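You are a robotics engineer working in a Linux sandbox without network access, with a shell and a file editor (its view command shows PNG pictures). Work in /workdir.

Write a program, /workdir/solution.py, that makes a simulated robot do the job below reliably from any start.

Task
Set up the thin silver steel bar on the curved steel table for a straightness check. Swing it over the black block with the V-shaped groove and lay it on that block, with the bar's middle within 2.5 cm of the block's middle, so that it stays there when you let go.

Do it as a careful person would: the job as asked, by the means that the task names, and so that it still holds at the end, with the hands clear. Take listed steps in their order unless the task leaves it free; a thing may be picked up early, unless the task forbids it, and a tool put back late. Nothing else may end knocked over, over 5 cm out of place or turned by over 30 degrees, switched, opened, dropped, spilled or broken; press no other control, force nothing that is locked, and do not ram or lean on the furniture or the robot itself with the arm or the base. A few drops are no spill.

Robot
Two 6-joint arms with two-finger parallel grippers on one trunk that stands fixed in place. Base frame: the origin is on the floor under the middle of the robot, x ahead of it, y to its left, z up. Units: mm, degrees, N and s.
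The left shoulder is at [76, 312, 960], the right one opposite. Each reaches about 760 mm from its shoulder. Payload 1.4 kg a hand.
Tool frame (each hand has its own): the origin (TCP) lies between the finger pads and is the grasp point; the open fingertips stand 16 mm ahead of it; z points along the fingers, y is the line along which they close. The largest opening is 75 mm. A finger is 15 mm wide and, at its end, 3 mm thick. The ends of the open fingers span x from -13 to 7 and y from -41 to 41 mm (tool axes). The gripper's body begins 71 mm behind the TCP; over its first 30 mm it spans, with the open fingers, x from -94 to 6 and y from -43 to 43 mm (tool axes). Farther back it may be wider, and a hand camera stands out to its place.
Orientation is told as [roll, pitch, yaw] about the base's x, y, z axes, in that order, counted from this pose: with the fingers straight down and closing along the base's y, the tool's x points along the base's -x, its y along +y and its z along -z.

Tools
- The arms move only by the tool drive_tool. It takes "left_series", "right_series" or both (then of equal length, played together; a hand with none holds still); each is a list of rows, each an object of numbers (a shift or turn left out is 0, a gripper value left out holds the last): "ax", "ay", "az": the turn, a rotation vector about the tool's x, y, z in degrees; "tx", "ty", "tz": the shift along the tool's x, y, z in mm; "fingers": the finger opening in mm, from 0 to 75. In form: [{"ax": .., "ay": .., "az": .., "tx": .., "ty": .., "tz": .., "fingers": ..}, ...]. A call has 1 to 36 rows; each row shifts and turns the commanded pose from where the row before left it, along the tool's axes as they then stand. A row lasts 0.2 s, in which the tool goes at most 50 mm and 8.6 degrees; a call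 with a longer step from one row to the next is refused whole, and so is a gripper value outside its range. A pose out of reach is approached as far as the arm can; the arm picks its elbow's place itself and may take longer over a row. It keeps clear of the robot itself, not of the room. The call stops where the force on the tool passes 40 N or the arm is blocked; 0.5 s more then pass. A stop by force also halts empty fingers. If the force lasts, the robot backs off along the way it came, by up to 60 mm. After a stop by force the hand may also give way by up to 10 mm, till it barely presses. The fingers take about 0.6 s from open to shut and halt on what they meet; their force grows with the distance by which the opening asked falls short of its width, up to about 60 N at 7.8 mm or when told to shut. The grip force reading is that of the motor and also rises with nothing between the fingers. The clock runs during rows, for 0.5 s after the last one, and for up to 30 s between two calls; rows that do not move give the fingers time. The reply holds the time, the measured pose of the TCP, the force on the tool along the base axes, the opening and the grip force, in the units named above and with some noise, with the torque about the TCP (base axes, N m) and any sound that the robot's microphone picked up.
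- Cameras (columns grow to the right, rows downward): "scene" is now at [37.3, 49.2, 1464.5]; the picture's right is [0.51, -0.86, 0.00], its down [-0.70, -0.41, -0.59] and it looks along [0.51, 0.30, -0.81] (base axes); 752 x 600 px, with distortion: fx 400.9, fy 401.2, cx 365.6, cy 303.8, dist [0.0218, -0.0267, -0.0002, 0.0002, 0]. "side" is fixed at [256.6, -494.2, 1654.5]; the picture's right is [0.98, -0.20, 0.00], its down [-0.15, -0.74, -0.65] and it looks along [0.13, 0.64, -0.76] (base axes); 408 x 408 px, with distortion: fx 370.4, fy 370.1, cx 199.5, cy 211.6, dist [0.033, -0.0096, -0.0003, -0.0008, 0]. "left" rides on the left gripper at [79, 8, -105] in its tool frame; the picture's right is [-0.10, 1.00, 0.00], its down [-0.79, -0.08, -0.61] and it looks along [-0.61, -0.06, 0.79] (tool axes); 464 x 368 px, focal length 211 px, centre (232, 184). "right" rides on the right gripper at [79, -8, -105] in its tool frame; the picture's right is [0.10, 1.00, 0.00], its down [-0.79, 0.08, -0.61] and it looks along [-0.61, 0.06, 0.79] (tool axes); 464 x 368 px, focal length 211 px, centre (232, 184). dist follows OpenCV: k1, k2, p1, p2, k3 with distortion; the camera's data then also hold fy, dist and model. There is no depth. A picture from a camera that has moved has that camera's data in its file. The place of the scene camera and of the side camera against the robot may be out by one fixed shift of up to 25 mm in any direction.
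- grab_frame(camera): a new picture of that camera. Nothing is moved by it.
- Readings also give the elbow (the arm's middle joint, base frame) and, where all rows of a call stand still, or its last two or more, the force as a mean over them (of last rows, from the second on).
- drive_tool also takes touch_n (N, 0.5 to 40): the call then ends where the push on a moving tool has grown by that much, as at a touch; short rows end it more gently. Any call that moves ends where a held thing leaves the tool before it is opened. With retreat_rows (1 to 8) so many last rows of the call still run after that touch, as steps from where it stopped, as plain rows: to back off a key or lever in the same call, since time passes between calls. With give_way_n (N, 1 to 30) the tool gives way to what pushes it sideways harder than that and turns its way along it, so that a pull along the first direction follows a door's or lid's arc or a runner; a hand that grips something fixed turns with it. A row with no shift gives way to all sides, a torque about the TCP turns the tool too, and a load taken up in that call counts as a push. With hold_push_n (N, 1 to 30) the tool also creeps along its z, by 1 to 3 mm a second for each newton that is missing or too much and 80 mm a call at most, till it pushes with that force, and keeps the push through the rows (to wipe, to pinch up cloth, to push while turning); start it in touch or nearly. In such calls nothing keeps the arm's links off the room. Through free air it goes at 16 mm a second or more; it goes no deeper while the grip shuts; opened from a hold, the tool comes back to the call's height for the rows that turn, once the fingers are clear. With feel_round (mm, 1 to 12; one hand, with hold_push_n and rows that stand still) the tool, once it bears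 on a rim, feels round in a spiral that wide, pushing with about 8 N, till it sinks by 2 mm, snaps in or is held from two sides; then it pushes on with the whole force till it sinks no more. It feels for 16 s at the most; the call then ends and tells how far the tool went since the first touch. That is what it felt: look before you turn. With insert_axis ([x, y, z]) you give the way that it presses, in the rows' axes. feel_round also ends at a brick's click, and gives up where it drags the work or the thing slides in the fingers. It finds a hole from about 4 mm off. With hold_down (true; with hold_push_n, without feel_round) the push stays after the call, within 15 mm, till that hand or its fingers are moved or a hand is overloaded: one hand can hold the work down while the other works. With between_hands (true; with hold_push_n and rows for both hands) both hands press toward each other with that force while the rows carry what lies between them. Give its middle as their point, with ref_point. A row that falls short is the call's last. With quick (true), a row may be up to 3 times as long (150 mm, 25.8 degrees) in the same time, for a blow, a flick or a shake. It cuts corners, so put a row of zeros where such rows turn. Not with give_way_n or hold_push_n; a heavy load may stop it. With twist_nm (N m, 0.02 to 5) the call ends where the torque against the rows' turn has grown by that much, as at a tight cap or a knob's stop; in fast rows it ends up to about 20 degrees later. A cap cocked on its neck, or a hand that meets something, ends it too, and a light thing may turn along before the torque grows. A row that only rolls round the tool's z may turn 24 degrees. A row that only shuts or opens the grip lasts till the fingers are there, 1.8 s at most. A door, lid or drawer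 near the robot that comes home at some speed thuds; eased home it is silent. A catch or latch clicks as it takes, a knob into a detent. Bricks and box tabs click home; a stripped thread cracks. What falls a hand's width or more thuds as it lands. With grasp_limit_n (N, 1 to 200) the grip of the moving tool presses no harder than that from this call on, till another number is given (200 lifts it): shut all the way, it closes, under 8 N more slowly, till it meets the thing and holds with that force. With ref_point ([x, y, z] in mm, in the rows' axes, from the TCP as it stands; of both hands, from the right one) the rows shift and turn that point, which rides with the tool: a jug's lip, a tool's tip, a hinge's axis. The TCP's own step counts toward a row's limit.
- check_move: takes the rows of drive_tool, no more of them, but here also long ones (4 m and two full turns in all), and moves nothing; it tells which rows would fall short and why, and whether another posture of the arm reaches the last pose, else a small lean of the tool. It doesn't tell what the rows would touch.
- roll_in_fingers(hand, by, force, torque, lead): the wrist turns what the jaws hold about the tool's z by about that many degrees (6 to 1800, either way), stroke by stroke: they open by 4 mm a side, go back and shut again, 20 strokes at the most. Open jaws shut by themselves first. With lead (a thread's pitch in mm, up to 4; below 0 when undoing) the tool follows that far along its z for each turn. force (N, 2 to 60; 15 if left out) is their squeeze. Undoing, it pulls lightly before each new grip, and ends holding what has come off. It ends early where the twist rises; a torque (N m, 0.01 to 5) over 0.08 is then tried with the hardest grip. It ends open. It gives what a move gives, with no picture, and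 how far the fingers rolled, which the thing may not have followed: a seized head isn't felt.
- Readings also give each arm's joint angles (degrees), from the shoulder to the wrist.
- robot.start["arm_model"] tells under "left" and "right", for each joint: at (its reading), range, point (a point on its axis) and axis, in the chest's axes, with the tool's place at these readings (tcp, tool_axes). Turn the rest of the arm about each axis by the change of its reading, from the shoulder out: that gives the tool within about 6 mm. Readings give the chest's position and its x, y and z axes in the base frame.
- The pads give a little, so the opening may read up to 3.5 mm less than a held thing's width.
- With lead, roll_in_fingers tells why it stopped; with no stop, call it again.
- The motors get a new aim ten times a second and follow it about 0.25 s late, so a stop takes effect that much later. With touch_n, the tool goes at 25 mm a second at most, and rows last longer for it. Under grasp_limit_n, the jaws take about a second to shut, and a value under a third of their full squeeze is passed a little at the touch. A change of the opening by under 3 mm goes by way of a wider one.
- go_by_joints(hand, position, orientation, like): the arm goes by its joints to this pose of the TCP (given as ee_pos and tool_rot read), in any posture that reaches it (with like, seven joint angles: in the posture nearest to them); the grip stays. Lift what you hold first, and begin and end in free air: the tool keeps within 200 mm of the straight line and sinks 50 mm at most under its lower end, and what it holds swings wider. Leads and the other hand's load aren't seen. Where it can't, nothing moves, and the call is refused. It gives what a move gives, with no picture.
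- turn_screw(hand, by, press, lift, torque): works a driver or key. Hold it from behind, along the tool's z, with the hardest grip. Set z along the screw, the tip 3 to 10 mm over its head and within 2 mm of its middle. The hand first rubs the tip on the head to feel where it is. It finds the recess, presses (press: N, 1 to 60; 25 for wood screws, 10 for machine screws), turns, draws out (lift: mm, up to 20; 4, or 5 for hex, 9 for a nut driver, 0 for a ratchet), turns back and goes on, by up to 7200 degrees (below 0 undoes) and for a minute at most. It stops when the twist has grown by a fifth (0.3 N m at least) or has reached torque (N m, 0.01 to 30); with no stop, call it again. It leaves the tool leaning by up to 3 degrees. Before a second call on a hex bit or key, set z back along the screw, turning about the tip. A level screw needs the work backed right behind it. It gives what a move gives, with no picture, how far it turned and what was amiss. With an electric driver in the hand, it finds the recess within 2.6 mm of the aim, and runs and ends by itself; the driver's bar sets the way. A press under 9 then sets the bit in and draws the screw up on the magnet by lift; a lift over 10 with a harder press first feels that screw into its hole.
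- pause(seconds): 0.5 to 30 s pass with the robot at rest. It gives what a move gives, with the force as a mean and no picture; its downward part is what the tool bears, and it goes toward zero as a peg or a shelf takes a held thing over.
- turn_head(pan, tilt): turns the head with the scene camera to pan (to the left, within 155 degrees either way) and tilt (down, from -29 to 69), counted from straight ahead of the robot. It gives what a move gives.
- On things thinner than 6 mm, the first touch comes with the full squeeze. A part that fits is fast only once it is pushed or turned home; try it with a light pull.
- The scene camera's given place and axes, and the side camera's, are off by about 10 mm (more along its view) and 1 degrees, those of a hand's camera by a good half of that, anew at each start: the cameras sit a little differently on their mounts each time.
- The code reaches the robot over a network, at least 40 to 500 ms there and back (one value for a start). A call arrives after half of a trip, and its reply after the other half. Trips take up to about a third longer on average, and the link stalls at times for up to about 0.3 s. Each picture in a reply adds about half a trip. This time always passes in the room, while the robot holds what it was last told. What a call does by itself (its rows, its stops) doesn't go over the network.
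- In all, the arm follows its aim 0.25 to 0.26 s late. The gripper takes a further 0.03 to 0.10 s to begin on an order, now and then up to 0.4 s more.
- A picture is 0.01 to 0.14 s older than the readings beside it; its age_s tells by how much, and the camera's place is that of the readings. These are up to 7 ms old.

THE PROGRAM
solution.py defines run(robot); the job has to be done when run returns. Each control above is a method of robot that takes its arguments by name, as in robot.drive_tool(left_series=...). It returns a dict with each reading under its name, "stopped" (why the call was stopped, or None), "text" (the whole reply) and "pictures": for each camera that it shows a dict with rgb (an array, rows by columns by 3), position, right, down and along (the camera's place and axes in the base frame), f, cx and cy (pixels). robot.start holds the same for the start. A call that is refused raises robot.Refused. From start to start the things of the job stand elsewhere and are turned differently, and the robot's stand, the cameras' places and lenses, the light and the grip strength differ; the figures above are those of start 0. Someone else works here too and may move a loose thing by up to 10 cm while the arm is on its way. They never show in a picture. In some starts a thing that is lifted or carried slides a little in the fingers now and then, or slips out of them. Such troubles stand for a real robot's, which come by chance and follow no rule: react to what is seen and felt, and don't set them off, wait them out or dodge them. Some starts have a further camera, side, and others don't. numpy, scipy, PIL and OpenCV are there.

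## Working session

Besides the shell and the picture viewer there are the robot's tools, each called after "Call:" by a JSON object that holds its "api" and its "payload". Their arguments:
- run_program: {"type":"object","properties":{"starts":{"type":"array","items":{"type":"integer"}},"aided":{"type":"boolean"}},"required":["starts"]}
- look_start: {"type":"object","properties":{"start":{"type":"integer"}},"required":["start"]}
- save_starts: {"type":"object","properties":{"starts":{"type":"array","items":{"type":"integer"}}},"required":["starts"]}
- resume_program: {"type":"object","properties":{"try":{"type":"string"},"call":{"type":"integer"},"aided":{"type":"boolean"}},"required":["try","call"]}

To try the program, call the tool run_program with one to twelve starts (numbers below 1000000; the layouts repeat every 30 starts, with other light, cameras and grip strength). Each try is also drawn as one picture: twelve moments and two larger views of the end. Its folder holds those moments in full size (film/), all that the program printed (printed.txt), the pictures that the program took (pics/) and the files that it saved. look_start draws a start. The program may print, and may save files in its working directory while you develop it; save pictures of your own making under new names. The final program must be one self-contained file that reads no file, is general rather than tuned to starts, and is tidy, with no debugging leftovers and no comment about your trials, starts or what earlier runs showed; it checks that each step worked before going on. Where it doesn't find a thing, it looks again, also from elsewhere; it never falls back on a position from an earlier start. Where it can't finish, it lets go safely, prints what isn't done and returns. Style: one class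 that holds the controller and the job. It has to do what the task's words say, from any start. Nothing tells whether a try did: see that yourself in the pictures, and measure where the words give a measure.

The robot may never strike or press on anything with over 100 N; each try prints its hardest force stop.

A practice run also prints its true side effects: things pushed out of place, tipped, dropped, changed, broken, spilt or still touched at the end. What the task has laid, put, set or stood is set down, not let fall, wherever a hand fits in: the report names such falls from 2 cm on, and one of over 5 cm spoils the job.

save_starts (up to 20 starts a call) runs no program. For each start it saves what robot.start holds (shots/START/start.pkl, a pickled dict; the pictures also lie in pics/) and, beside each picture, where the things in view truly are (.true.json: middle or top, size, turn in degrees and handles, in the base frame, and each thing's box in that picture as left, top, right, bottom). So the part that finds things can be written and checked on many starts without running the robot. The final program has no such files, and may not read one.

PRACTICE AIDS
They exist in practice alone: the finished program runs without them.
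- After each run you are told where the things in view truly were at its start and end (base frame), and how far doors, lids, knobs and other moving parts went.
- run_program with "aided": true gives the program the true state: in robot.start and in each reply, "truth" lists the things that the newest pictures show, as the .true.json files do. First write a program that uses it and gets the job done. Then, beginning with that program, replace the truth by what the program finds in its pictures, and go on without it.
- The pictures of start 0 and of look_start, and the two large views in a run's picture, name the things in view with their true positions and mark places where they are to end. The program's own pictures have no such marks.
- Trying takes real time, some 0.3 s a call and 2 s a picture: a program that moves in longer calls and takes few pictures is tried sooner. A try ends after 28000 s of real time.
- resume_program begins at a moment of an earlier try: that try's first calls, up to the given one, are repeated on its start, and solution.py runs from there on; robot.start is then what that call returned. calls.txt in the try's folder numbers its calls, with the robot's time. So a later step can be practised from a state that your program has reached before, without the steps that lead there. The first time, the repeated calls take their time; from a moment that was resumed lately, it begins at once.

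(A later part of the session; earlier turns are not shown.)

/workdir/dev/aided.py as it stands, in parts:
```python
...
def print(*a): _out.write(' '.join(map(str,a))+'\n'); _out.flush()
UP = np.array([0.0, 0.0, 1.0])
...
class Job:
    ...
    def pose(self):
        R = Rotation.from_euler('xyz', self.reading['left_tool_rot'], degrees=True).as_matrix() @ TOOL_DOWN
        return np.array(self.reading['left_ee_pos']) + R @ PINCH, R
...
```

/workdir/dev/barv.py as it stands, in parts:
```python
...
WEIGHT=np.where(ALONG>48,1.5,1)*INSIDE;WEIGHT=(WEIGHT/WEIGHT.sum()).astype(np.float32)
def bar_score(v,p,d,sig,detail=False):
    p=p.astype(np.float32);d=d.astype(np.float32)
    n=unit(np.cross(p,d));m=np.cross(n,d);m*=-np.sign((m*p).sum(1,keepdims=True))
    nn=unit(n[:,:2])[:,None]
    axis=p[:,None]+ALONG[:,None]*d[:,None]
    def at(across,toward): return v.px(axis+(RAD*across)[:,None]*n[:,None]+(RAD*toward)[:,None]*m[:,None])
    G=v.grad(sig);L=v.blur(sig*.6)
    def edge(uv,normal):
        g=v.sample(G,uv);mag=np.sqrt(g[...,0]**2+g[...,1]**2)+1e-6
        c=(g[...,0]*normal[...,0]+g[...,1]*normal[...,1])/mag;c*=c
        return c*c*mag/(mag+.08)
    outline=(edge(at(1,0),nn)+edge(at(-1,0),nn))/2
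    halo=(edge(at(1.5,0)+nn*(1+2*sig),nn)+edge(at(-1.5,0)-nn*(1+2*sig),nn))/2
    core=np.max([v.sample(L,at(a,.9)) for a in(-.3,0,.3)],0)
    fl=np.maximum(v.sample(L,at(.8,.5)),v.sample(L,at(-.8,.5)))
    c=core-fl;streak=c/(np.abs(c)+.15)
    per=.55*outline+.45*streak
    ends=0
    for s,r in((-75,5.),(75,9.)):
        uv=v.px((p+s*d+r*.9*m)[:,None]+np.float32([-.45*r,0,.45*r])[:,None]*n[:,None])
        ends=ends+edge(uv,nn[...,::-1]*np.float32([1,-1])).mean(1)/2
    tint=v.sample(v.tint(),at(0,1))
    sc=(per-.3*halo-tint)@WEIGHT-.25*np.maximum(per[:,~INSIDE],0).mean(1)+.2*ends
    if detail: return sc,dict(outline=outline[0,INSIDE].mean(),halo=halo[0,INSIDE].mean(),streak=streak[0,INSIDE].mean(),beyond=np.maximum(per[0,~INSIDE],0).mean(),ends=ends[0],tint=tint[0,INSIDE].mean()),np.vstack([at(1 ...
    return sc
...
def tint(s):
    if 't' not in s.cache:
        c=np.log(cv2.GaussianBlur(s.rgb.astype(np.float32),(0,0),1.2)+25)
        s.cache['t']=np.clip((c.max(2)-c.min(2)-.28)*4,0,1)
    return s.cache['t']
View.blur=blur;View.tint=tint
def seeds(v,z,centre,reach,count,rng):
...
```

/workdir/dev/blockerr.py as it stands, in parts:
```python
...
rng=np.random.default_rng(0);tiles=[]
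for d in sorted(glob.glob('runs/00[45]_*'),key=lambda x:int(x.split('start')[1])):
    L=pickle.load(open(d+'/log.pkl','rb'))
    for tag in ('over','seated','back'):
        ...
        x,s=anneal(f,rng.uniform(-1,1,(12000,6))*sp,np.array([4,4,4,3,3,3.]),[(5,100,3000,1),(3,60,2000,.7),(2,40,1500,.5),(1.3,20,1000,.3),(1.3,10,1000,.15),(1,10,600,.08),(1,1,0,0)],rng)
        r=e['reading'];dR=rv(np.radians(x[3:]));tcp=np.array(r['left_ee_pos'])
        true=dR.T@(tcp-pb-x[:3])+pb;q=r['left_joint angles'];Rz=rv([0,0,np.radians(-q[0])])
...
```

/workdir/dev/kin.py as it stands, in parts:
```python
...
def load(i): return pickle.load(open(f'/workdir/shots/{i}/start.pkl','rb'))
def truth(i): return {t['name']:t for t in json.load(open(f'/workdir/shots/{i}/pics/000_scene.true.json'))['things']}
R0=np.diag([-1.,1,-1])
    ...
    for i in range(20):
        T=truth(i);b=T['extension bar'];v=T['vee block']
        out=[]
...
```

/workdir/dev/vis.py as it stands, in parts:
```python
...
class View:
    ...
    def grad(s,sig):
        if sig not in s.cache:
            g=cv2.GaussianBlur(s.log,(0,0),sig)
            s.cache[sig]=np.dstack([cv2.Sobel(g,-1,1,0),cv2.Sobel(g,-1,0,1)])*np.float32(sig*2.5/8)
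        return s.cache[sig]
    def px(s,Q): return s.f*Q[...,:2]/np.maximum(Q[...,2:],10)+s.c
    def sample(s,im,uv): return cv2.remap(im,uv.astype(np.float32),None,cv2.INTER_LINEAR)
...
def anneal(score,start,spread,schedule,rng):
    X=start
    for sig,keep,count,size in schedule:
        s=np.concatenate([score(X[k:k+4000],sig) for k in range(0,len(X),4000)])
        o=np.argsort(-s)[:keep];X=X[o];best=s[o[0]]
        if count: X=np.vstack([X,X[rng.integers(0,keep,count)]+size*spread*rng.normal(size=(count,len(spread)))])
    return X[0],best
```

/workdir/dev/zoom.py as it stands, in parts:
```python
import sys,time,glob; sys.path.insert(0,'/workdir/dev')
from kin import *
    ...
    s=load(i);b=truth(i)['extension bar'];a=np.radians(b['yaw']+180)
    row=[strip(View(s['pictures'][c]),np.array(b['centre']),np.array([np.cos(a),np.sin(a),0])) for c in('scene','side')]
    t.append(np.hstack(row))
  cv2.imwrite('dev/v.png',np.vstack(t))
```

```bash
cd /workdir && python - <<'E'
s=open('dev/barv.py').read()
s=s.replace("def bar_score(v,p,d,sig,detail=False):","def bar_score(v,p,d,sig,detail=False,plain=1):")
s=s.replace("    if detail: return sc,dict(","""    clutter=step=np.zeros(1)
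    if plain:
        uv=[v.px(axis[:,::2]+k*n[:,None])+nn*np.sign(k)*3 for k in (-17,17)]
        clutter=sum(v.sample(v.busy(),u).mean(1) for u in uv)/2
        step=np.abs(v.sample(L,uv[0])-v.sample(L,uv[1]));step=(step/(step+.5)).mean(1)
        sc=sc-plain*(.6*clutter+.4*step)
    if detail: return sc,dict(clutter=clutter[0],step=step[0],""")
s=s.replace("View.blur=blur;","""def busy(s):
    if 'u' not in s.cache:
        m=np.linalg.norm(s.grad(1),axis=-1);s.cache['u']=np.maximum(cv2.GaussianBlur(m*m/(m*m+.01),(0,0),1.5),s.tint())
    return s.cache['u']
View.busy=busy;View.blur=blur;""")
open('dev/barv.py','w').write(s)
E
cat > dev/t_scene.py <<'E'
import sys,time,glob; sys.path.insert(0,'/workdir/dev')
from kin import *
from barv import *
rng=np.random.default_rng(0);tiles=[]
for i in range(20):
  for cam in ('scene',):
    s=load(i)
    if cam not in s['pictures']: continue
    T=truth(i);v=View(s['pictures'][cam]);t=time.time()
    P,D=seeds(v,(953,20),np.array([520,200,953]),np.array([300,500]),20000,rng)
    X=np.c_[P,np.degrees(np.arctan2(D[:,1],D[:,0]))]
    def pose(X): a=np.radians(X[:,3]);return (X[:,:3]-v.p)@v.R,np.c_[np.cos(a),np.sin(a),0*a]@v.R
    f=lambda X,sig:bar_score(v,*pose(X),sig)-.02*((X[:,2]-953)/30)**2
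    sch=[(1.2,300,4000,1),(1,100,2000,.6),(.8,30,1000,.3),(.8,1,0,0)];sp=np.array([2,2,2,2.]);b=T['extension bar']
    near=np.linalg.norm(X[:,:2]-b['centre'][:2],axis=1)<130
    for Y in (X[near],X[~near]):
        x,sc=anneal(f,Y,sp,sch,rng)
        _,det,uv=bar_score(v,*pose(x[None]),.8,True)
        print(i,f'{sc:.2f}',np.round(x[:3]-b['centre']),round((x[3]-b['yaw'])%360-180),' '.join(f'{k} {y:.2f}' for k,y in det.items()))
        c=uv.mean(0);im=cv2.warpAffine(v.rgb[:,:,::-1],np.array([[2,0,120-2*c[0]],[0,2,120-2*c[1]]]),(240,240),flags=cv2.INTER_CUBIC)
        for p in uv[[0,24,25,49]]: cv2.circle(im,tuple(np.int32((p-c)*2+120)),1,(0,255,0),-1)
        cv2.putText(im,f'{i} {sc:.2f}',(5,20),0,.6,(0,255,255),2);tiles.append(im)
cv2.imwrite('dev/v.png',np.vstack([np.hstack(tiles[r:r+8]) for r in range(0,len(tiles),8)]))
E
python dev/t_scene.py
```

```text
0 0.46 [  3. -13.  10.] 1 clutter 0.23 step 0.24 outline 0.68 halo 0.40 streak 0.77 beyond 0.01 ends 0.54 tint 0.00
0 0.21 [-255. -528.    6.] -149 clutter 0.30 step 0.19 outline 0.28 halo 0.20 streak 0.66 beyond 0.08 ends 0.50 tint 0.00
1 0.50 [ 4. -7.  4.] 2 clutter 0.25 step 0.13 outline 0.67 halo 0.39 streak 0.71 beyond 0.00 ends 0.61 tint 0.00
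1 0.21 [-266.  398.   -8.] 12 clutter 0.14 step 0.26 outline 0.21 halo 0.06 streak 0.43 beyond 0.07 ends 0.57 tint 0.00
2 0.52 [-20.  -3.   4.] 0 clutter 0.28 step 0.24 outline 0.72 halo 0.38 streak 0.83 beyond 0.01 ends 0.69 tint 0.00
2 0.18 [  9. 313.   3.] 33 clutter 0.02 step 0.03 outline 0.18 halo 0.04 streak 0.27 beyond 0.03 ends 0.06 tint 0.00
3 0.55 [14. -8. -0.] -177 clutter 0.23 step 0.16 outline 0.75 halo 0.31 streak 0.80 beyond 0.00 ends 0.34 tint 0.00
3 0.26 [-292. -505.    3.] 26 clutter 0.31 step 0.29 outline 0.38 halo 0.21 streak 0.69 beyond 0.06 ends 0.50 tint 0.00
4 0.29 [ 8.  8. 10.] 0 clutter 0.10 step 0.09 outline 0.53 halo 0.36 streak 0.20 beyond 0.02 ends 0.47 tint 0.00
4 0.23 [-221.  473.   -9.] 103 clutter 0.14 step 0.16 outline 0.37 halo 0.09 streak 0.36 beyond 0.08 ends 0.31 tint 0.00
5 0.31 [ 1. -8. 11.] 2 clutter 0.36 step 0.25 outline 0.63 halo 0.40 streak 0.71 beyond 0.04 ends 0.50 tint 0.00
5 0.25 [ -67. -307.   14.] -148 clutter 0.08 step 0.12 outline 0.39 halo 0.11 streak 0.19 beyond 0.02 ends 0.37 tint 0.01
6 0.29 [  3.   2. -20.] 0 clutter 0.29 step 0.17 outline 0.53 halo 0.42 streak 0.61 beyond 0.00 ends 0.48 tint 0.00
6 0.19 [-359.  335.   -7.] -4 clutter 0.15 step 0.32 outline 0.24 halo 0.03 streak 0.41 beyond 0.00 ends 0.47 tint 0.00
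7 0.41 [-21.  -6.  12.] 0 clutter 0.32 step 0.16 outline 0.61 halo 0.38 streak 0.78 beyond 0.05 ends 0.59 tint 0.00
7 0.28 [ -84. -400.   13.] 27 clutter 0.33 step 0.25 outline 0.36 halo 0.19 streak 0.73 beyond 0.05 ends 0.57 tint 0.00
8 0.67 [-20. -12.  17.] -1 clutter 0.15 step 0.11 outline 0.78 halo 0.34 streak 0.84 beyond 0.02 ends 0.55 tint 0.00
8 0.23 [-140.  261.  -20.] -77 clutter 0.14 step 0.20 outline 0.34 halo 0.16 streak 0.52 beyond 0.00 ends 0.20 tint 0.00
9 0.47 [-7.  1.  3.] 0 clutter 0.23 step 0.21 outline 0.72 halo 0.39 streak 0.75 beyond 0.05 ends 0.47 tint 0.00
9 0.15 [ 59. 273.  -9.] 31 clutter 0.02 step 0.04 outline 0.16 halo 0.02 streak 0.23 beyond 0.05 ends 0.04 tint 0.00
10 0.50 [ 2. 10. -3.] 0 clutter 0.22 step 0.24 outline 0.69 halo 0.36 streak 0.80 beyond 0.05 ends 0.59 tint 0.00
10 0.21 [-125. -528.   14.] -149 clutter 0.26 step 0.22 outline 0.26 halo 0.17 streak 0.73 beyond 0.13 ends 0.37 tint 0.00
11 0.42 [  9. -16.  11.] 0 clutter 0.26 step 0.24 outline 0.66 halo 0.42 streak 0.79 beyond 0.03 ends 0.52 tint 0.00
11 0.36 [ 188. -291.  -20.] 30 clutter 0.45 step 0.33 outline 0.76 halo 0.15 streak 0.74 beyond 0.00 ends 0.44 tint 0.02
12 0.56 [ 7. 46. 15.] -176 clutter 0.19 step 0.16 outline 0.78 halo 0.29 streak 0.72 beyond 0.01 ends 0.40 tint 0.00
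12 0.20 [-52. 117. -10.] -9 clutter 0.06 step 0.09 outline 0.30 halo 0.14 streak 0.28 beyond 0.04 ends 0.04 tint 0.00
13 0.55 [32. 15. 19.] 0 clutter 0.21 step 0.17 outline 0.80 halo 0.38 streak 0.83 beyond 0.01 ends 0.31 tint 0.00
13 0.19 [  -8. -254.   13.] -150 clutter 0.06 step 0.05 outline 0.33 halo 0.09 streak 0.11 beyond 0.15 ends 0.48 tint 0.03
14 0.56 [ 18. -30.  -4.] -177 clutter 0.21 step 0.18 outline 0.78 halo 0.34 streak 0.83 beyond 0.04 ends 0.34 tint 0.00
14 0.15 [ 63. 189.  -8.] -147 clutter 0.02 step 0.06 outline 0.16 halo 0.02 streak 0.27 beyond 0.04 ends 0.04 tint 0.00
15 0.29 [11. -8. -6.] 1 clutter 0.32 step 0.22 outline 0.55 halo 0.40 streak 0.70 beyond 0.05 ends 0.38 tint 0.00
15 0.17 [ 67. 345. -11.] 32 clutter 0.02 step 0.03 outline 0.18 halo 0.02 streak 0.22 beyond 0.03 ends 0.07 tint 0.00
16 0.67 [-7.  2. 18.] 2 clutter 0.14 step 0.07 outline 0.83 halo 0.35 streak 0.85 beyond 0.02 ends 0.32 tint 0.00
16 0.17 [-340.  108.   -1.] 0 clutter 0.04 step 0.29 outline 0.19 halo 0.03 streak 0.31 beyond 0.03 ends 0.29 tint 0.00
17 0.64 [ -1. -15.  18.] -176 clutter 0.13 step 0.12 outline 0.79 halo 0.28 streak 0.76 beyond 0.02 ends 0.45 tint 0.00
17 0.18 [-276.  163.  -17.] 171 clutter 0.14 step 0.24 outline 0.21 halo 0.03 streak 0.35 beyond 0.00 ends 0.58 tint 0.00
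18 0.35 [ 0. -1. 14.] 2 clutter 0.30 step 0.32 outline 0.60 halo 0.31 streak 0.78 beyond 0.02 ends 0.38 tint 0.00
18 0.28 [-136. -479.   -1.] -148 clutter 0.28 step 0.21 outline 0.35 halo 0.17 streak 0.74 beyond 0.08 ends 0.45 tint 0.00
19 0.62 [-24.  11.  18.] 1 clutter 0.14 step 0.14 outline 0.78 halo 0.36 streak 0.83 beyond 0.04 ends 0.48 tint 0.00
19 0.29 [-178. -561.    8.] -148 clutter 0.26 step 0.19 outline 0.38 halo 0.17 streak 0.72 beyond 0.04 ends 0.23 tint 0.00
```

View /workdir/dev/v.png

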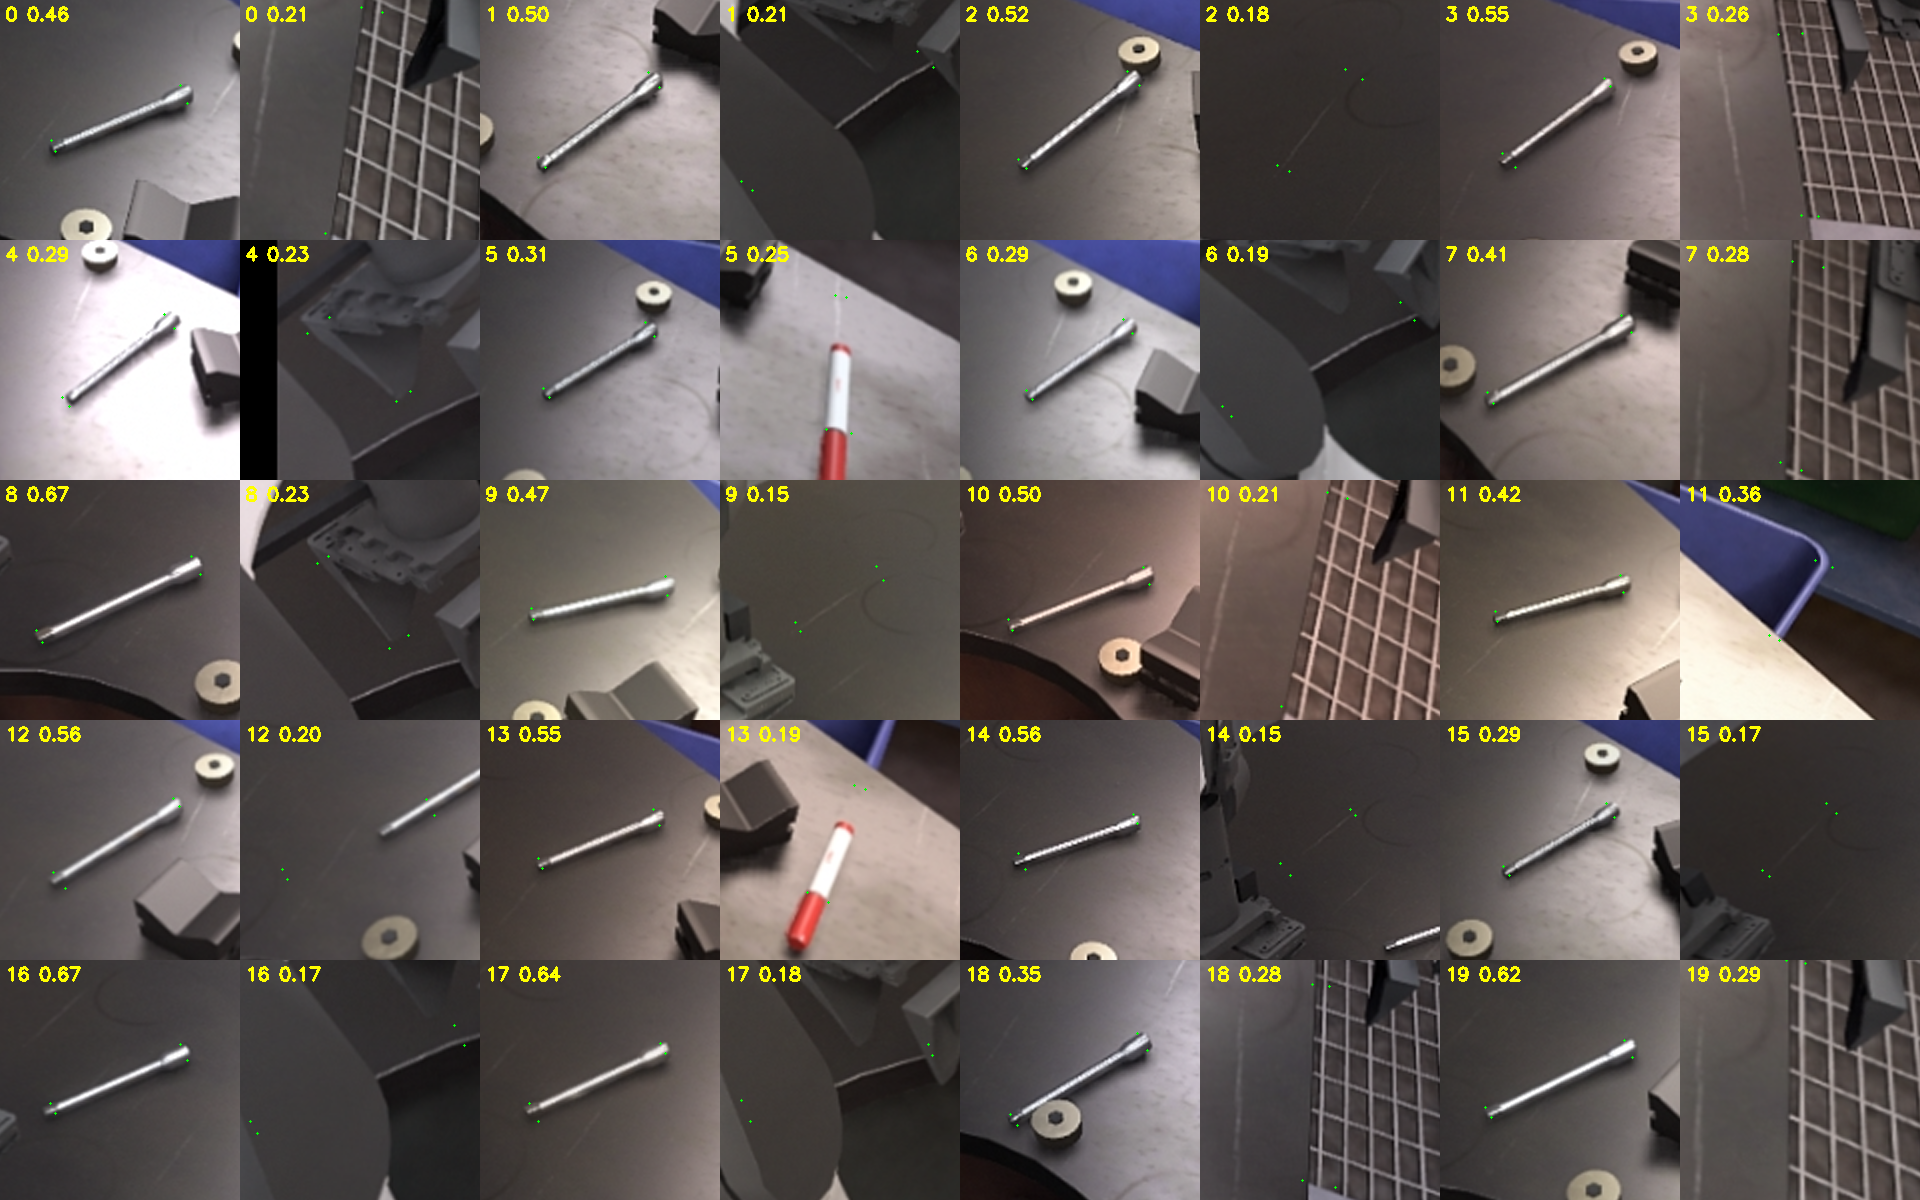

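```bash
cd /workdir && cat > dev/barv.py <<'E'
import numpy as np, cv2
from vis import *
def unit(v): return v/np.linalg.norm(v,axis=-1,keepdims=True)
ALONG=np.r_[np.linspace(-72,72,24),-92,-84,84,92].astype(np.float32)
RAD=np.interp(ALONG,[-62,-60,42,51],[5.3,5.7,5.7,9]).astype(np.float32)
def bar_score(v,p,d,sig,detail=False,plain=1):
    p=p.astype(np.float32);d=d.astype(np.float32)
    n=unit(np.cross(p,d));m=np.cross(n,d);m*=-np.sign((m*p).sum(1,keepdims=True))
    nn=unit(n[:,:2])[:,None]
    axis=p[:,None]+ALONG[:,None]*d[:,None]
    def at(across,toward): return v.px(axis+(RAD*across)[:,None]*n[:,None]+(RAD*toward)[:,None]*m[:,None])
    G=v.grad(sig);L=v.blur(sig*.6)
    def edge(uv,normal,soft=.08):
        g=v.sample(G,uv);mag=np.sqrt(g[...,0]**2+g[...,1]**2)+1e-6
        c=(g[...,0]*normal[...,0]+g[...,1]*normal[...,1])/mag;c*=c
        return c*c*mag/(mag+soft)
    outline=(edge(at(1,0),nn)+edge(at(-1,0),nn))/2
    halo=np.minimum(edge(at(1.5,0)+nn*(1+2*sig),nn),edge(at(-1.5,0)-nn*(1+2*sig),nn))
    core=np.max([v.sample(L,at(a,.9)) for a in(-.35,0,.35)],0)
    f1,f2=v.sample(L,at(.8,.5)),v.sample(L,at(-.8,.5))
    c=core-(.7*np.maximum(f1,f2)+.3*np.minimum(f1,f2));streak=c/(np.abs(c)+.2)
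    per=.55*outline+.45*streak
    ends=0
    for s,r in((-75,5.),(75,9.)):
        uv=v.px((p+s*d+r*.9*m)[:,None]+np.float32([-.45*r,0,.45*r])[:,None]*n[:,None])
        ends=ends+edge(uv,nn[...,::-1]*np.float32([1,-1])).mean(1)/2
    tint=v.sample(v.tint(),at(0,1))
    parts=(per-.3*halo-tint)[:,:24].reshape(-1,6,4).mean(2)
    sc=.7*parts.mean(1)+.3*parts.min(1)-.25*np.maximum(per[:,24:],0).mean(1)+.2*ends
    clutter=step=np.zeros(1)
    if plain:
        uv=[v.px(axis[:,::2]+k*n[:,None])+nn*np.sign(k)*3 for k in (-24,24)]
        clutter=sum(v.sample(v.busy(),u).mean(1) for u in uv)/2
        step=np.abs(v.sample(L,uv[0])-v.sample(L,uv[1]));step=(step*step/(step*step+.25)).mean(1)
        sc=sc-plain*(.6*clutter+.3*step)
    if detail: return sc,dict(clutter=clutter[0],step=step[0],outline=outline[0,:24].mean(),halo=halo[0,:24].mean(),streak=streak[0,:24].mean(),low=parts.min(),beyond=np.maximum(per[0,24:],0).mean(),ends=ends[0],tint=tint[0,:24].mean()),np.vstack([at(1,0)[0,:24],at(-1,0)[0,:24]])
    return sc
def blur(s,sig):
    if ('b',sig) not in s.cache: s.cache['b',sig]=cv2.GaussianBlur(s.log,(0,0),sig)
    return s.cache['b',sig]
def tint(s):
    if 't' not in s.cache:
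        c=np.log(cv2.GaussianBlur(s.rgb.astype(np.float32),(0,0),1.2)+25)
        s.cache['t']=np.clip((c.max(2)-c.min(2)-.28)*4,0,1)
    return s.cache['t']
def busy(s):
    if 'u' not in s.cache:
        m=np.linalg.norm(s.grad(1),axis=-1);s.cache['u']=np.maximum(cv2.GaussianBlur(m*m/(m*m+.01),(0,0),1.5),s.tint())
    return s.cache['u']
View.busy=busy;View.blur=blur;View.tint=tint
def seeds(v,z,centre,reach,count,rng):
    best=None
    for sig in (1.2,2.5):
        g=v.blur(sig);xx,yy,xy=[cv2.Sobel(g,-1,*o)*sig**2/4 for o in((2,0),(0,2),(1,1))]
        r=np.hypot((xx-yy)/2,xy);lam=(xx+yy)/2-r
        s=np.minimum(-lam,2*r)*(1-v.tint());a=.5*np.arctan2(2*xy,xx-yy)
        best=(s,a) if best is None else (np.maximum(s,best[0]),np.where(s>best[0],a,best[1]))
    ys,xs=np.nonzero(best[0]>.02);a=best[1][ys,xs];w=np.minimum(best[0][ys,xs],.12)**2
    def ground(x,y,z):
        r=np.c_[(x-v.c[0])/v.f,(y-v.c[1])/v.f,np.ones(len(x))]@v.R.T
        return v.p+r*((z-v.p[2])/np.minimum(r[:,2],-1e-3))[:,None]
    w=w*(np.abs(ground(xs,ys,z[0])-centre)[:,:2]<reach).all(1)
    k=rng.choice(len(w),count,p=w/w.sum());z=z[0]+z[1]*rng.uniform(-1,1,count)
    P=ground(xs[k],ys[k],z);D=unit(ground(xs[k]+np.cos(a[k]),ys[k]+np.sin(a[k]),z)-P+1e-9)*rng.choice([-1,1],(count,1))
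    return P+D*rng.uniform(-65,65,(count,1)),D
E
sed -i 's/uv\[\[0,24,25,49\]\]/uv[[0,23,24,47]]/' dev/t_scene.py; python dev/t_scene.py
```

```text
0 0.64 [  4. -13.   9.] 0 clutter 0.09 step 0.18 outline 0.69 halo 0.07 streak 0.76 low 0.56 beyond 0.04 ends 0.49 tint 0.00
0 0.25 [-360. -415.   11.] -84 clutter 0.12 step 0.44 outline 0.41 halo 0.03 streak 0.65 low 0.38 beyond 0.22 ends 0.20 tint 0.00
1 0.70 [ 5. -7.  3.] 2 clutter 0.11 step 0.03 outline 0.67 halo 0.06 streak 0.73 low 0.63 beyond 0.03 ends 0.60 tint 0.00
1 0.26 [-220. -176.   -7.] 94 clutter 0.12 step 0.30 outline 0.40 halo 0.04 streak 0.56 low 0.38 beyond 0.23 ends 0.26 tint 0.00
2 0.71 [-20.  -4.   4.] 0 clutter 0.11 step 0.18 outline 0.70 halo 0.08 streak 0.80 low 0.63 beyond 0.04 ends 0.72 tint 0.00
2 0.26 [-274.  133.    1.] -36 clutter 0.19 step 0.16 outline 0.30 halo 0.03 streak 0.55 low 0.23 beyond 0.02 ends 0.38 tint 0.00
3 0.70 [ 22.   1. -11.] -2 clutter 0.08 step 0.12 outline 0.74 halo 0.07 streak 0.78 low 0.58 beyond 0.02 ends 0.51 tint 0.00
3 0.29 [-389. -417.    5.] 95 clutter 0.15 step 0.24 outline 0.34 halo 0.02 streak 0.62 low 0.37 beyond 0.19 ends 0.34 tint 0.00
4 0.59 [27.  9. -0.] 0 clutter 0.07 step 0.03 outline 0.60 halo 0.03 streak 0.54 low 0.54 beyond 0.02 ends 0.45 tint 0.00
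4 0.28 [-223.  469.    5.] 103 clutter 0.15 step 0.14 outline 0.36 halo 0.03 streak 0.41 low 0.31 beyond 0.07 ends 0.36 tint 0.00
5 0.49 [ 17.   2. -13.] -178 clutter 0.17 step 0.24 outline 0.68 halo 0.07 streak 0.70 low 0.58 beyond 0.14 ends 0.33 tint 0.00
5 0.28 [-120. -302.   -5.] -159 clutter 0.10 step 0.03 outline 0.38 halo 0.10 streak 0.31 low 0.23 beyond 0.06 ends 0.36 tint 0.01
6 0.49 [-23.  -7.   2.] 2 clutter 0.14 step 0.14 outline 0.51 halo 0.07 streak 0.64 low 0.46 beyond 0.02 ends 0.54 tint 0.00
6 0.27 [-206.  324.    9.] -138 clutter 0.27 step 0.06 outline 0.38 halo 0.18 streak 0.45 low 0.29 beyond 0.02 ends 0.58 tint 0.00
7 0.64 [-21.  -6.  12.] 0 clutter 0.16 step 0.06 outline 0.61 halo 0.04 streak 0.75 low 0.63 beyond 0.08 ends 0.58 tint 0.00
7 0.31 [ 429. -505.    2.] -177 clutter 0.11 step 0.09 outline 0.40 halo 0.04 streak 0.41 low 0.35 beyond 0.06 ends 0.19 tint 0.00
8 0.78 [-20. -13.  18.] -1 clutter 0.07 step 0.09 outline 0.78 halo 0.10 streak 0.81 low 0.71 beyond 0.03 ends 0.56 tint 0.00
8 0.30 [-71. 129.   9.] -149 clutter 0.25 step 0.07 outline 0.39 halo 0.08 streak 0.48 low 0.34 beyond 0.05 ends 0.52 tint 0.00
9 0.63 [-9.  0.  4.] 0 clutter 0.08 step 0.16 outline 0.72 halo 0.10 streak 0.74 low 0.54 beyond 0.08 ends 0.49 tint 0.00
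9 0.24 [ -55. -342.   20.] 31 clutter 0.05 step 0.06 outline 0.25 halo 0.01 streak 0.29 low 0.18 beyond 0.01 ends 0.36 tint 0.00
10 0.61 [ 1. 10. -2.] 0 clutter 0.13 step 0.20 outline 0.68 halo 0.14 streak 0.79 low 0.55 beyond 0.09 ends 0.60 tint 0.00
10 0.30 [-213. -343.  -14.] 92 clutter 0.10 step 0.28 outline 0.42 halo 0.06 streak 0.57 low 0.39 beyond 0.15 ends 0.17 tint 0.00
11 0.59 [22. -8. -3.] -1 clutter 0.10 step 0.18 outline 0.70 halo 0.14 streak 0.74 low 0.59 beyond 0.07 ends 0.36 tint 0.00
11 0.41 [ 187. -291.  -17.] 30 clutter 0.45 step 0.28 outline 0.78 halo 0.04 streak 0.73 low 0.60 beyond 0.00 ends 0.40 tint 0.02
12 0.71 [ 6. 49. 14.] 0 clutter 0.07 step 0.11 outline 0.78 halo 0.09 streak 0.74 low 0.64 beyond 0.04 ends 0.45 tint 0.00
12 0.26 [-178.  316.    7.] 39 clutter 0.25 step 0.05 outline 0.51 halo 0.17 streak 0.38 low 0.26 beyond 0.03 ends 0.41 tint 0.00
13 0.68 [33. 17. 17.] -1 clutter 0.08 step 0.12 outline 0.79 halo 0.13 streak 0.80 low 0.64 beyond 0.04 ends 0.32 tint 0.00
13 0.25 [ 176. -583.  -18.] -173 clutter 0.21 step 0.09 outline 0.32 halo 0.05 streak 0.41 low 0.18 beyond 0.00 ends 0.54 tint 0.00
14 0.69 [ 22. -28.  -9.] -177 clutter 0.11 step 0.14 outline 0.79 halo 0.09 streak 0.79 low 0.69 beyond 0.04 ends 0.32 tint 0.00
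14 0.28 [-142. -412.   14.] 30 clutter 0.04 step 0.02 outline 0.34 halo 0.02 streak 0.30 low 0.28 beyond 0.03 ends 0.08 tint 0.00
15 0.48 [ -7. -15.   8.] 2 clutter 0.17 step 0.19 outline 0.60 halo 0.05 streak 0.65 low 0.50 beyond 0.06 ends 0.41 tint 0.00
15 0.26 [-319. -247.    5.] 93 clutter 0.08 step 0.48 outline 0.41 halo 0.05 streak 0.51 low 0.39 beyond 0.08 ends 0.26 tint 0.00
16 0.76 [3. 8. 8.] 4 clutter 0.04 step 0.03 outline 0.83 halo 0.17 streak 0.79 low 0.73 beyond 0.09 ends 0.34 tint 0.00
16 0.29 [-172.   57.   20.] -147 clutter 0.25 step 0.11 outline 0.41 halo 0.08 streak 0.43 low 0.29 beyond 0.03 ends 0.63 tint 0.00
17 0.76 [ -2. -12.  18.] 1 clutter 0.05 step 0.06 outline 0.78 halo 0.13 streak 0.80 low 0.70 beyond 0.06 ends 0.45 tint 0.00
17 0.25 [ 307. -688.   13.] -173 clutter 0.18 step 0.05 outline 0.37 halo 0.01 streak 0.50 low 0.41 beyond 0.20 ends 0.04 tint 0.00
18 0.47 [ 3.  1. 12.] 0 clutter 0.20 step 0.38 outline 0.58 halo 0.09 streak 0.79 low 0.57 beyond 0.06 ends 0.49 tint 0.00
18 0.27 [-233. -291.   10.] -81 clutter 0.11 step 0.35 outline 0.35 halo 0.04 streak 0.54 low 0.37 beyond 0.11 ends 0.32 tint 0.00
19 0.74 [-22.  11.  17.] 0 clutter 0.05 step 0.07 outline 0.78 halo 0.11 streak 0.81 low 0.64 beyond 0.06 ends 0.47 tint 0.00
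19 0.24 [-118.  201.  -13.] -151 clutter 0.30 step 0.09 outline 0.40 halo 0.12 streak 0.44 low 0.34 beyond 0.04 ends 0.47 tint 0.00
```

```bash
cd /workdir && cat > dev/t_hand.py <<'E'
import sys,time,glob; sys.path.insert(0,'/workdir/dev')
from kin import *
from barv import *
rng=np.random.default_rng(0);tiles=[]
def dirs(X): a,b=np.radians(X[:,3]),np.radians(X[:,4]);return np.c_[np.cos(a)*np.cos(b),np.sin(a)*np.cos(b),np.sin(b)]
for d in sorted(glob.glob('runs/00[45]_*'),key=lambda x:int(x.split('start')[1])):
    L=pickle.load(open(d+'/log.pkl','rb'));out=[]
    for tag in sys.argv[1].split(','):
        e=[x for x in L if x['tag']==tag and x['cam']=='left'][-1];v=View(e['pic']);b={t['name']:t for t in e['truth']}['extension bar']
        r=e['reading'];R=Rot.from_euler('xyz',r['left_tool_rot'],degrees=True).as_matrix()@R0;pin=np.array(r['left_ee_pos'])+R@[0,0,8]
        h=unit(-R[:,0]*[1,1,0]);F=np.array([h,np.cross(UP,h),UP]).T
        held=tag in('shut','lifted','over','low','seated')
        t=time.time()
        if not held:
            z=b['centre'][2]
            P,D=seeds(v,(z,35),np.array(b['centre']),np.array([200,200]),15000,rng)
            X=np.c_[P,np.degrees(np.arctan2(D[:,1],D[:,0])),0*P[:,0]]
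            pose=lambda X:((X[:,:3]-v.p)@v.R,dirs(X)@v.R)
            f=lambda X,sig:bar_score(v,*pose(X),sig,plain=.5)-.01*((X[:,2]-z)/20)**2-.01*(X[:,4]/4)**2
            sp=np.array([2,2,2,1.5,1.5])
        else:
            X=np.c_[rng.uniform([-35,-8,-10,-6,-12],[35,8,10,6,12],(15000,5))]
            pose=lambda X:((pin+dirs(X)@F.T*X[:,:1]+np.c_[0*X[:,0],X[:,1:3]]@F.T-v.p)@v.R,dirs(X)@F.T@v.R)
            f=lambda X,sig:bar_score(v,*pose(X),sig,plain=0)-.01*(X[:,2]/5)**2-.01*(X[:,4]/6)**2
            sp=np.array([2,1,1,1,1])
        sch=[(2,300,4000,1),(1.4,100,3000,.7),(1,50,2000,.5),(1,20,1000,.25),(1,10,600,.12),(1,1,0,0)]
        x,sc=anneal(f,X,sp,sch,rng)
        p,dd=pose(x[None]);_,det,uv=bar_score(v,p,dd,1,True);p=v.p+v.R@p[0];dd=v.R@dd[0]
        out.append(f"{tag} {sc:.2f} {np.round((p-pin)@F)} true {np.round((b['centre']-pin)@F)} y{np.degrees(np.arctan2(*(dd@F)[1::-1])):.0f} p{np.degrees(np.arcsin(dd[2])):.0f}")
        im=cv2.resize(v.rgb[:230,170:300,::-1],None,fx=1.2,fy=1.2)
        for p in uv[[0,1,2,10,18,21,23,24,25,26,34,42,45,47]]: cv2.circle(im,tuple(np.int32(np.round((p-[170,0])*1.2))),1,(0,255,0),-1)
        cv2.putText(im,d.split('start')[1]+f' {sc:.2f}',(5,270),0,.6,(0,255,255),2);tiles.append(im)
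    print(d.split('start')[1],' | '.join(out))
cv2.imwrite('dev/v.png',np.vstack([np.hstack(tiles[r:r+12]) for r in range(0,len(tiles),12)]))
E
python dev/t_hand.py look,near,hover,touch
```

```text
1 look 0.62 [  80.   -3. -109.] true [ 74.  -1. -94.] y-1 p0 | near 0.74 [ 33.  -0. -54.] true [ 21.   0. -41.] y0 p-0 | hover 0.73 [ 16.  -0. -36.] true [  5.   0. -24.] y0 p-1 | touch 0.55 [12.  1. -2.] true [2. 0. 8.] y0 p-1
2 look 0.57 [ 57.   1. -97.] true [ 69.  -1. -98.] y2 p2 | near 0.64 [ 41.   0. -50.] true [ 28.   1. -41.] y2 p1 | hover 0.64 [  4.   3. -28.] true [ -2.   4. -24.] y2 p1 | touch 0.54 [-10.  -0.  -7.] true [-6.  1. -3.] y2 p4
3 look 0.64 [ 57.   1. -96.] true [ 71.   1. -97.] y4 p-0 | near 0.66 [ 15.  -1. -48.] true [ 27.   0. -48.] y2 p0 | hover 0.61 [ -5.  -1. -14.] true [  3.   2. -12.] y3 p2 | touch 0.62 [-8. -1. -3.] true [ 2.  1. -3.] y3 p1
4 look 0.51 [ 77.   0. -85.] true [ 72.  -1. -96.] y-1 p4 | near 0.59 [ 47.  -0. -29.] true [ 24.   1. -36.] y-3 p4 | hover 0.57 [109.  -5. -41.] true [ -5.   1. -24.] y1 p-1 | touch 0.53 [ 62.  -4. -12.] true [-8.  1. -7.] y1 p4
5 look 0.78 [ 80.   0. -92.] true [ 73.   8. -96.] y9 p4 | near 0.67 [ 29.  -3. -34.] true [ 22.   1. -34.] y1 p4 | hover 0.61 [  9.  -1. -27.] true [  6.   2. -28.] y1 p3 | touch 0.47 [-9. -1.  4.] true [ 4.  0. -2.] y-1 p-1
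6 look 0.64 [ 58.   1. -87.] true [ 66.   1. -90.] y-5 p1 | near 0.64 [ 30.  -3. -55.] true [ 31.  -1. -53.] y-7 p3 | hover 0.62 [  6.   2. -21.] true [ -6.   2. -18.] y-5 p1 | touch 0.54 [-11.   1.  -0.] true [-8.  2. -2.] y-4 p1
7 look 0.60 [ 76.   8. -81.] true [ 71.   1. -89.] y-1 p1 | near 0.59 [ 36.   5. -42.] true [ 25.  -1. -47.] y-2 p3 | hover 0.54 [ 4.  7. -6.] true [ -3.   1. -14.] y-1 p1 | touch 0.51 [ 78.   5. -36.] true [-7.  0. -3.] y-4 p2
8 look 0.77 [ 68.   2. -84.] true [ 67.   2. -89.] y1 p2 | near 0.71 [ 28.  -6. -38.] true [ 28.  -4. -47.] y-0 p2 | hover 0.61 [ -6.   1. -12.] true [ -6.   2. -18.] y0 p2 | touch 0.57 [-7.  2.  2.] true [-6.  3. -4.] y0 p1
9 look 0.57 [ 77.   5. -78.] true [ 72.   1. -94.] y3 p4 | near 0.64 [ 47.   1. -40.] true [ 25.  -0. -47.] y3 p4 | hover 0.63 [-3.  3. -3.] true [ -6.   2. -15.] y2 p3 | touch 0.64 [-5.  2.  4.] true [-8.  1. -6.] y2 p4
10 look 0.54 [ 71.  12. -82.] true [ 72.   1. -92.] y3 p2 | near 0.56 [ 39.   9. -46.] true [ 24.  -1. -48.] y5 p0 | hover 0.56 [ 13.   7. -22.] true [ -8.   2. -20.] y4 p3 | touch 0.53 [ 8.  7. -2.] true [-8.  1. -4.] y4 p1
11 look 0.79 [  45.  -52. -142.] true [  54.  -44. -129.] y-36 p-2 | near 0.62 [ 36.  -4. -64.] true [ 24.  -1. -47.] y-1 p2 | hover 0.54 [  4.   1. -32.] true [ -7.   1. -19.] y-0 p-0 | touch 0.52 [ 0.  1. -8.] true [-7.  1.  4.] y179 p-2
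12 look 0.71 [  70.  -10. -117.] true [  65.  -15. -102.] y-17 p-0 | near 0.67 [ 36.   1. -60.] true [ 25.  -1. -47.] y-3 p0 | hover 0.59 [  8.   1. -34.] true [ -4.  -1. -22.] y0 p-1 | touch 0.52 [ 10.   3. -17.] true [-4. -1. -2.] y2 p-1
13 look 0.77 [  68.  -35. -112.] true [  53.  -40. -128.] y-31 p1 | near 0.63 [ 39.   5. -46.] true [ 24.  -1. -48.] y-1 p4 | hover 0.62 [ 30.  10. -22.] true [ -1.   6. -19.] y0 p3 | touch 0.57 [ 17.   8. -24.] true [ -3.   5. -10.] y0 p-1
14 look 0.61 [  74.   14. -107.] true [  55.  -14. -102.] y5 p2 | near 0.61 [ 72.  27. -88.] true [ 25.   2. -51.] y179 p-4 | hover 0.57 [15. 13. -7.] true [ -5.   1. -20.] y-0 p6 | touch 0.55 [ 13.  13. -13.] true [ -6.  -0. -19.] y0 p-0
15 look 0.59 [ 78.   6. -99.] true [ 70.  -3. -95.] y2 p4 | near 0.64 [ 26.   6. -44.] true [ 25.   1. -46.] y4 p2 | hover 0.58 [  7.   5. -13.] true [ -4.   2. -15.] y2 p-0 | touch 0.56 [101.   1. -29.] true [-7.  1. -4.] y4 p-4
16 look 0.67 [ 81.   9. -83.] true [ 73.   3. -92.] y4 p4 | near 0.65 [ 26.   4. -38.] true [ 23.  -1. -47.] y1 p2 | hover 0.58 [ 16.   7. -20.] true [ -6.   1. -20.] y2 p3 | touch 0.55 [158.   5. -40.] true [-6.  1. -4.] y3 p-2
17 look 0.68 [ 67.  20. -85.] true [ 66.  12. -89.] y11 p5 | near 0.67 [ 23.   3. -38.] true [ 28.  -2. -46.] y0 p3 | hover 0.56 [ 10.   5. -20.] true [ -6.   1. -17.] y3 p4 | touch 0.53 [ 5.  4. -9.] true [-7. -0. -9.] y4 p2
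18 look 0.56 [ 84.  12. -91.] true [ 70.   2. -90.] y1 p2 | near 0.58 [ 45.   4. -50.] true [ 27.  -1. -47.] y-0 p2 | hover 0.55 [ 29.   6. -21.] true [ -4.   2. -13.] y-1 p1 | touch 0.53 [24.  5. -9.] true [-8.  1. -3.] y-0 p1
```

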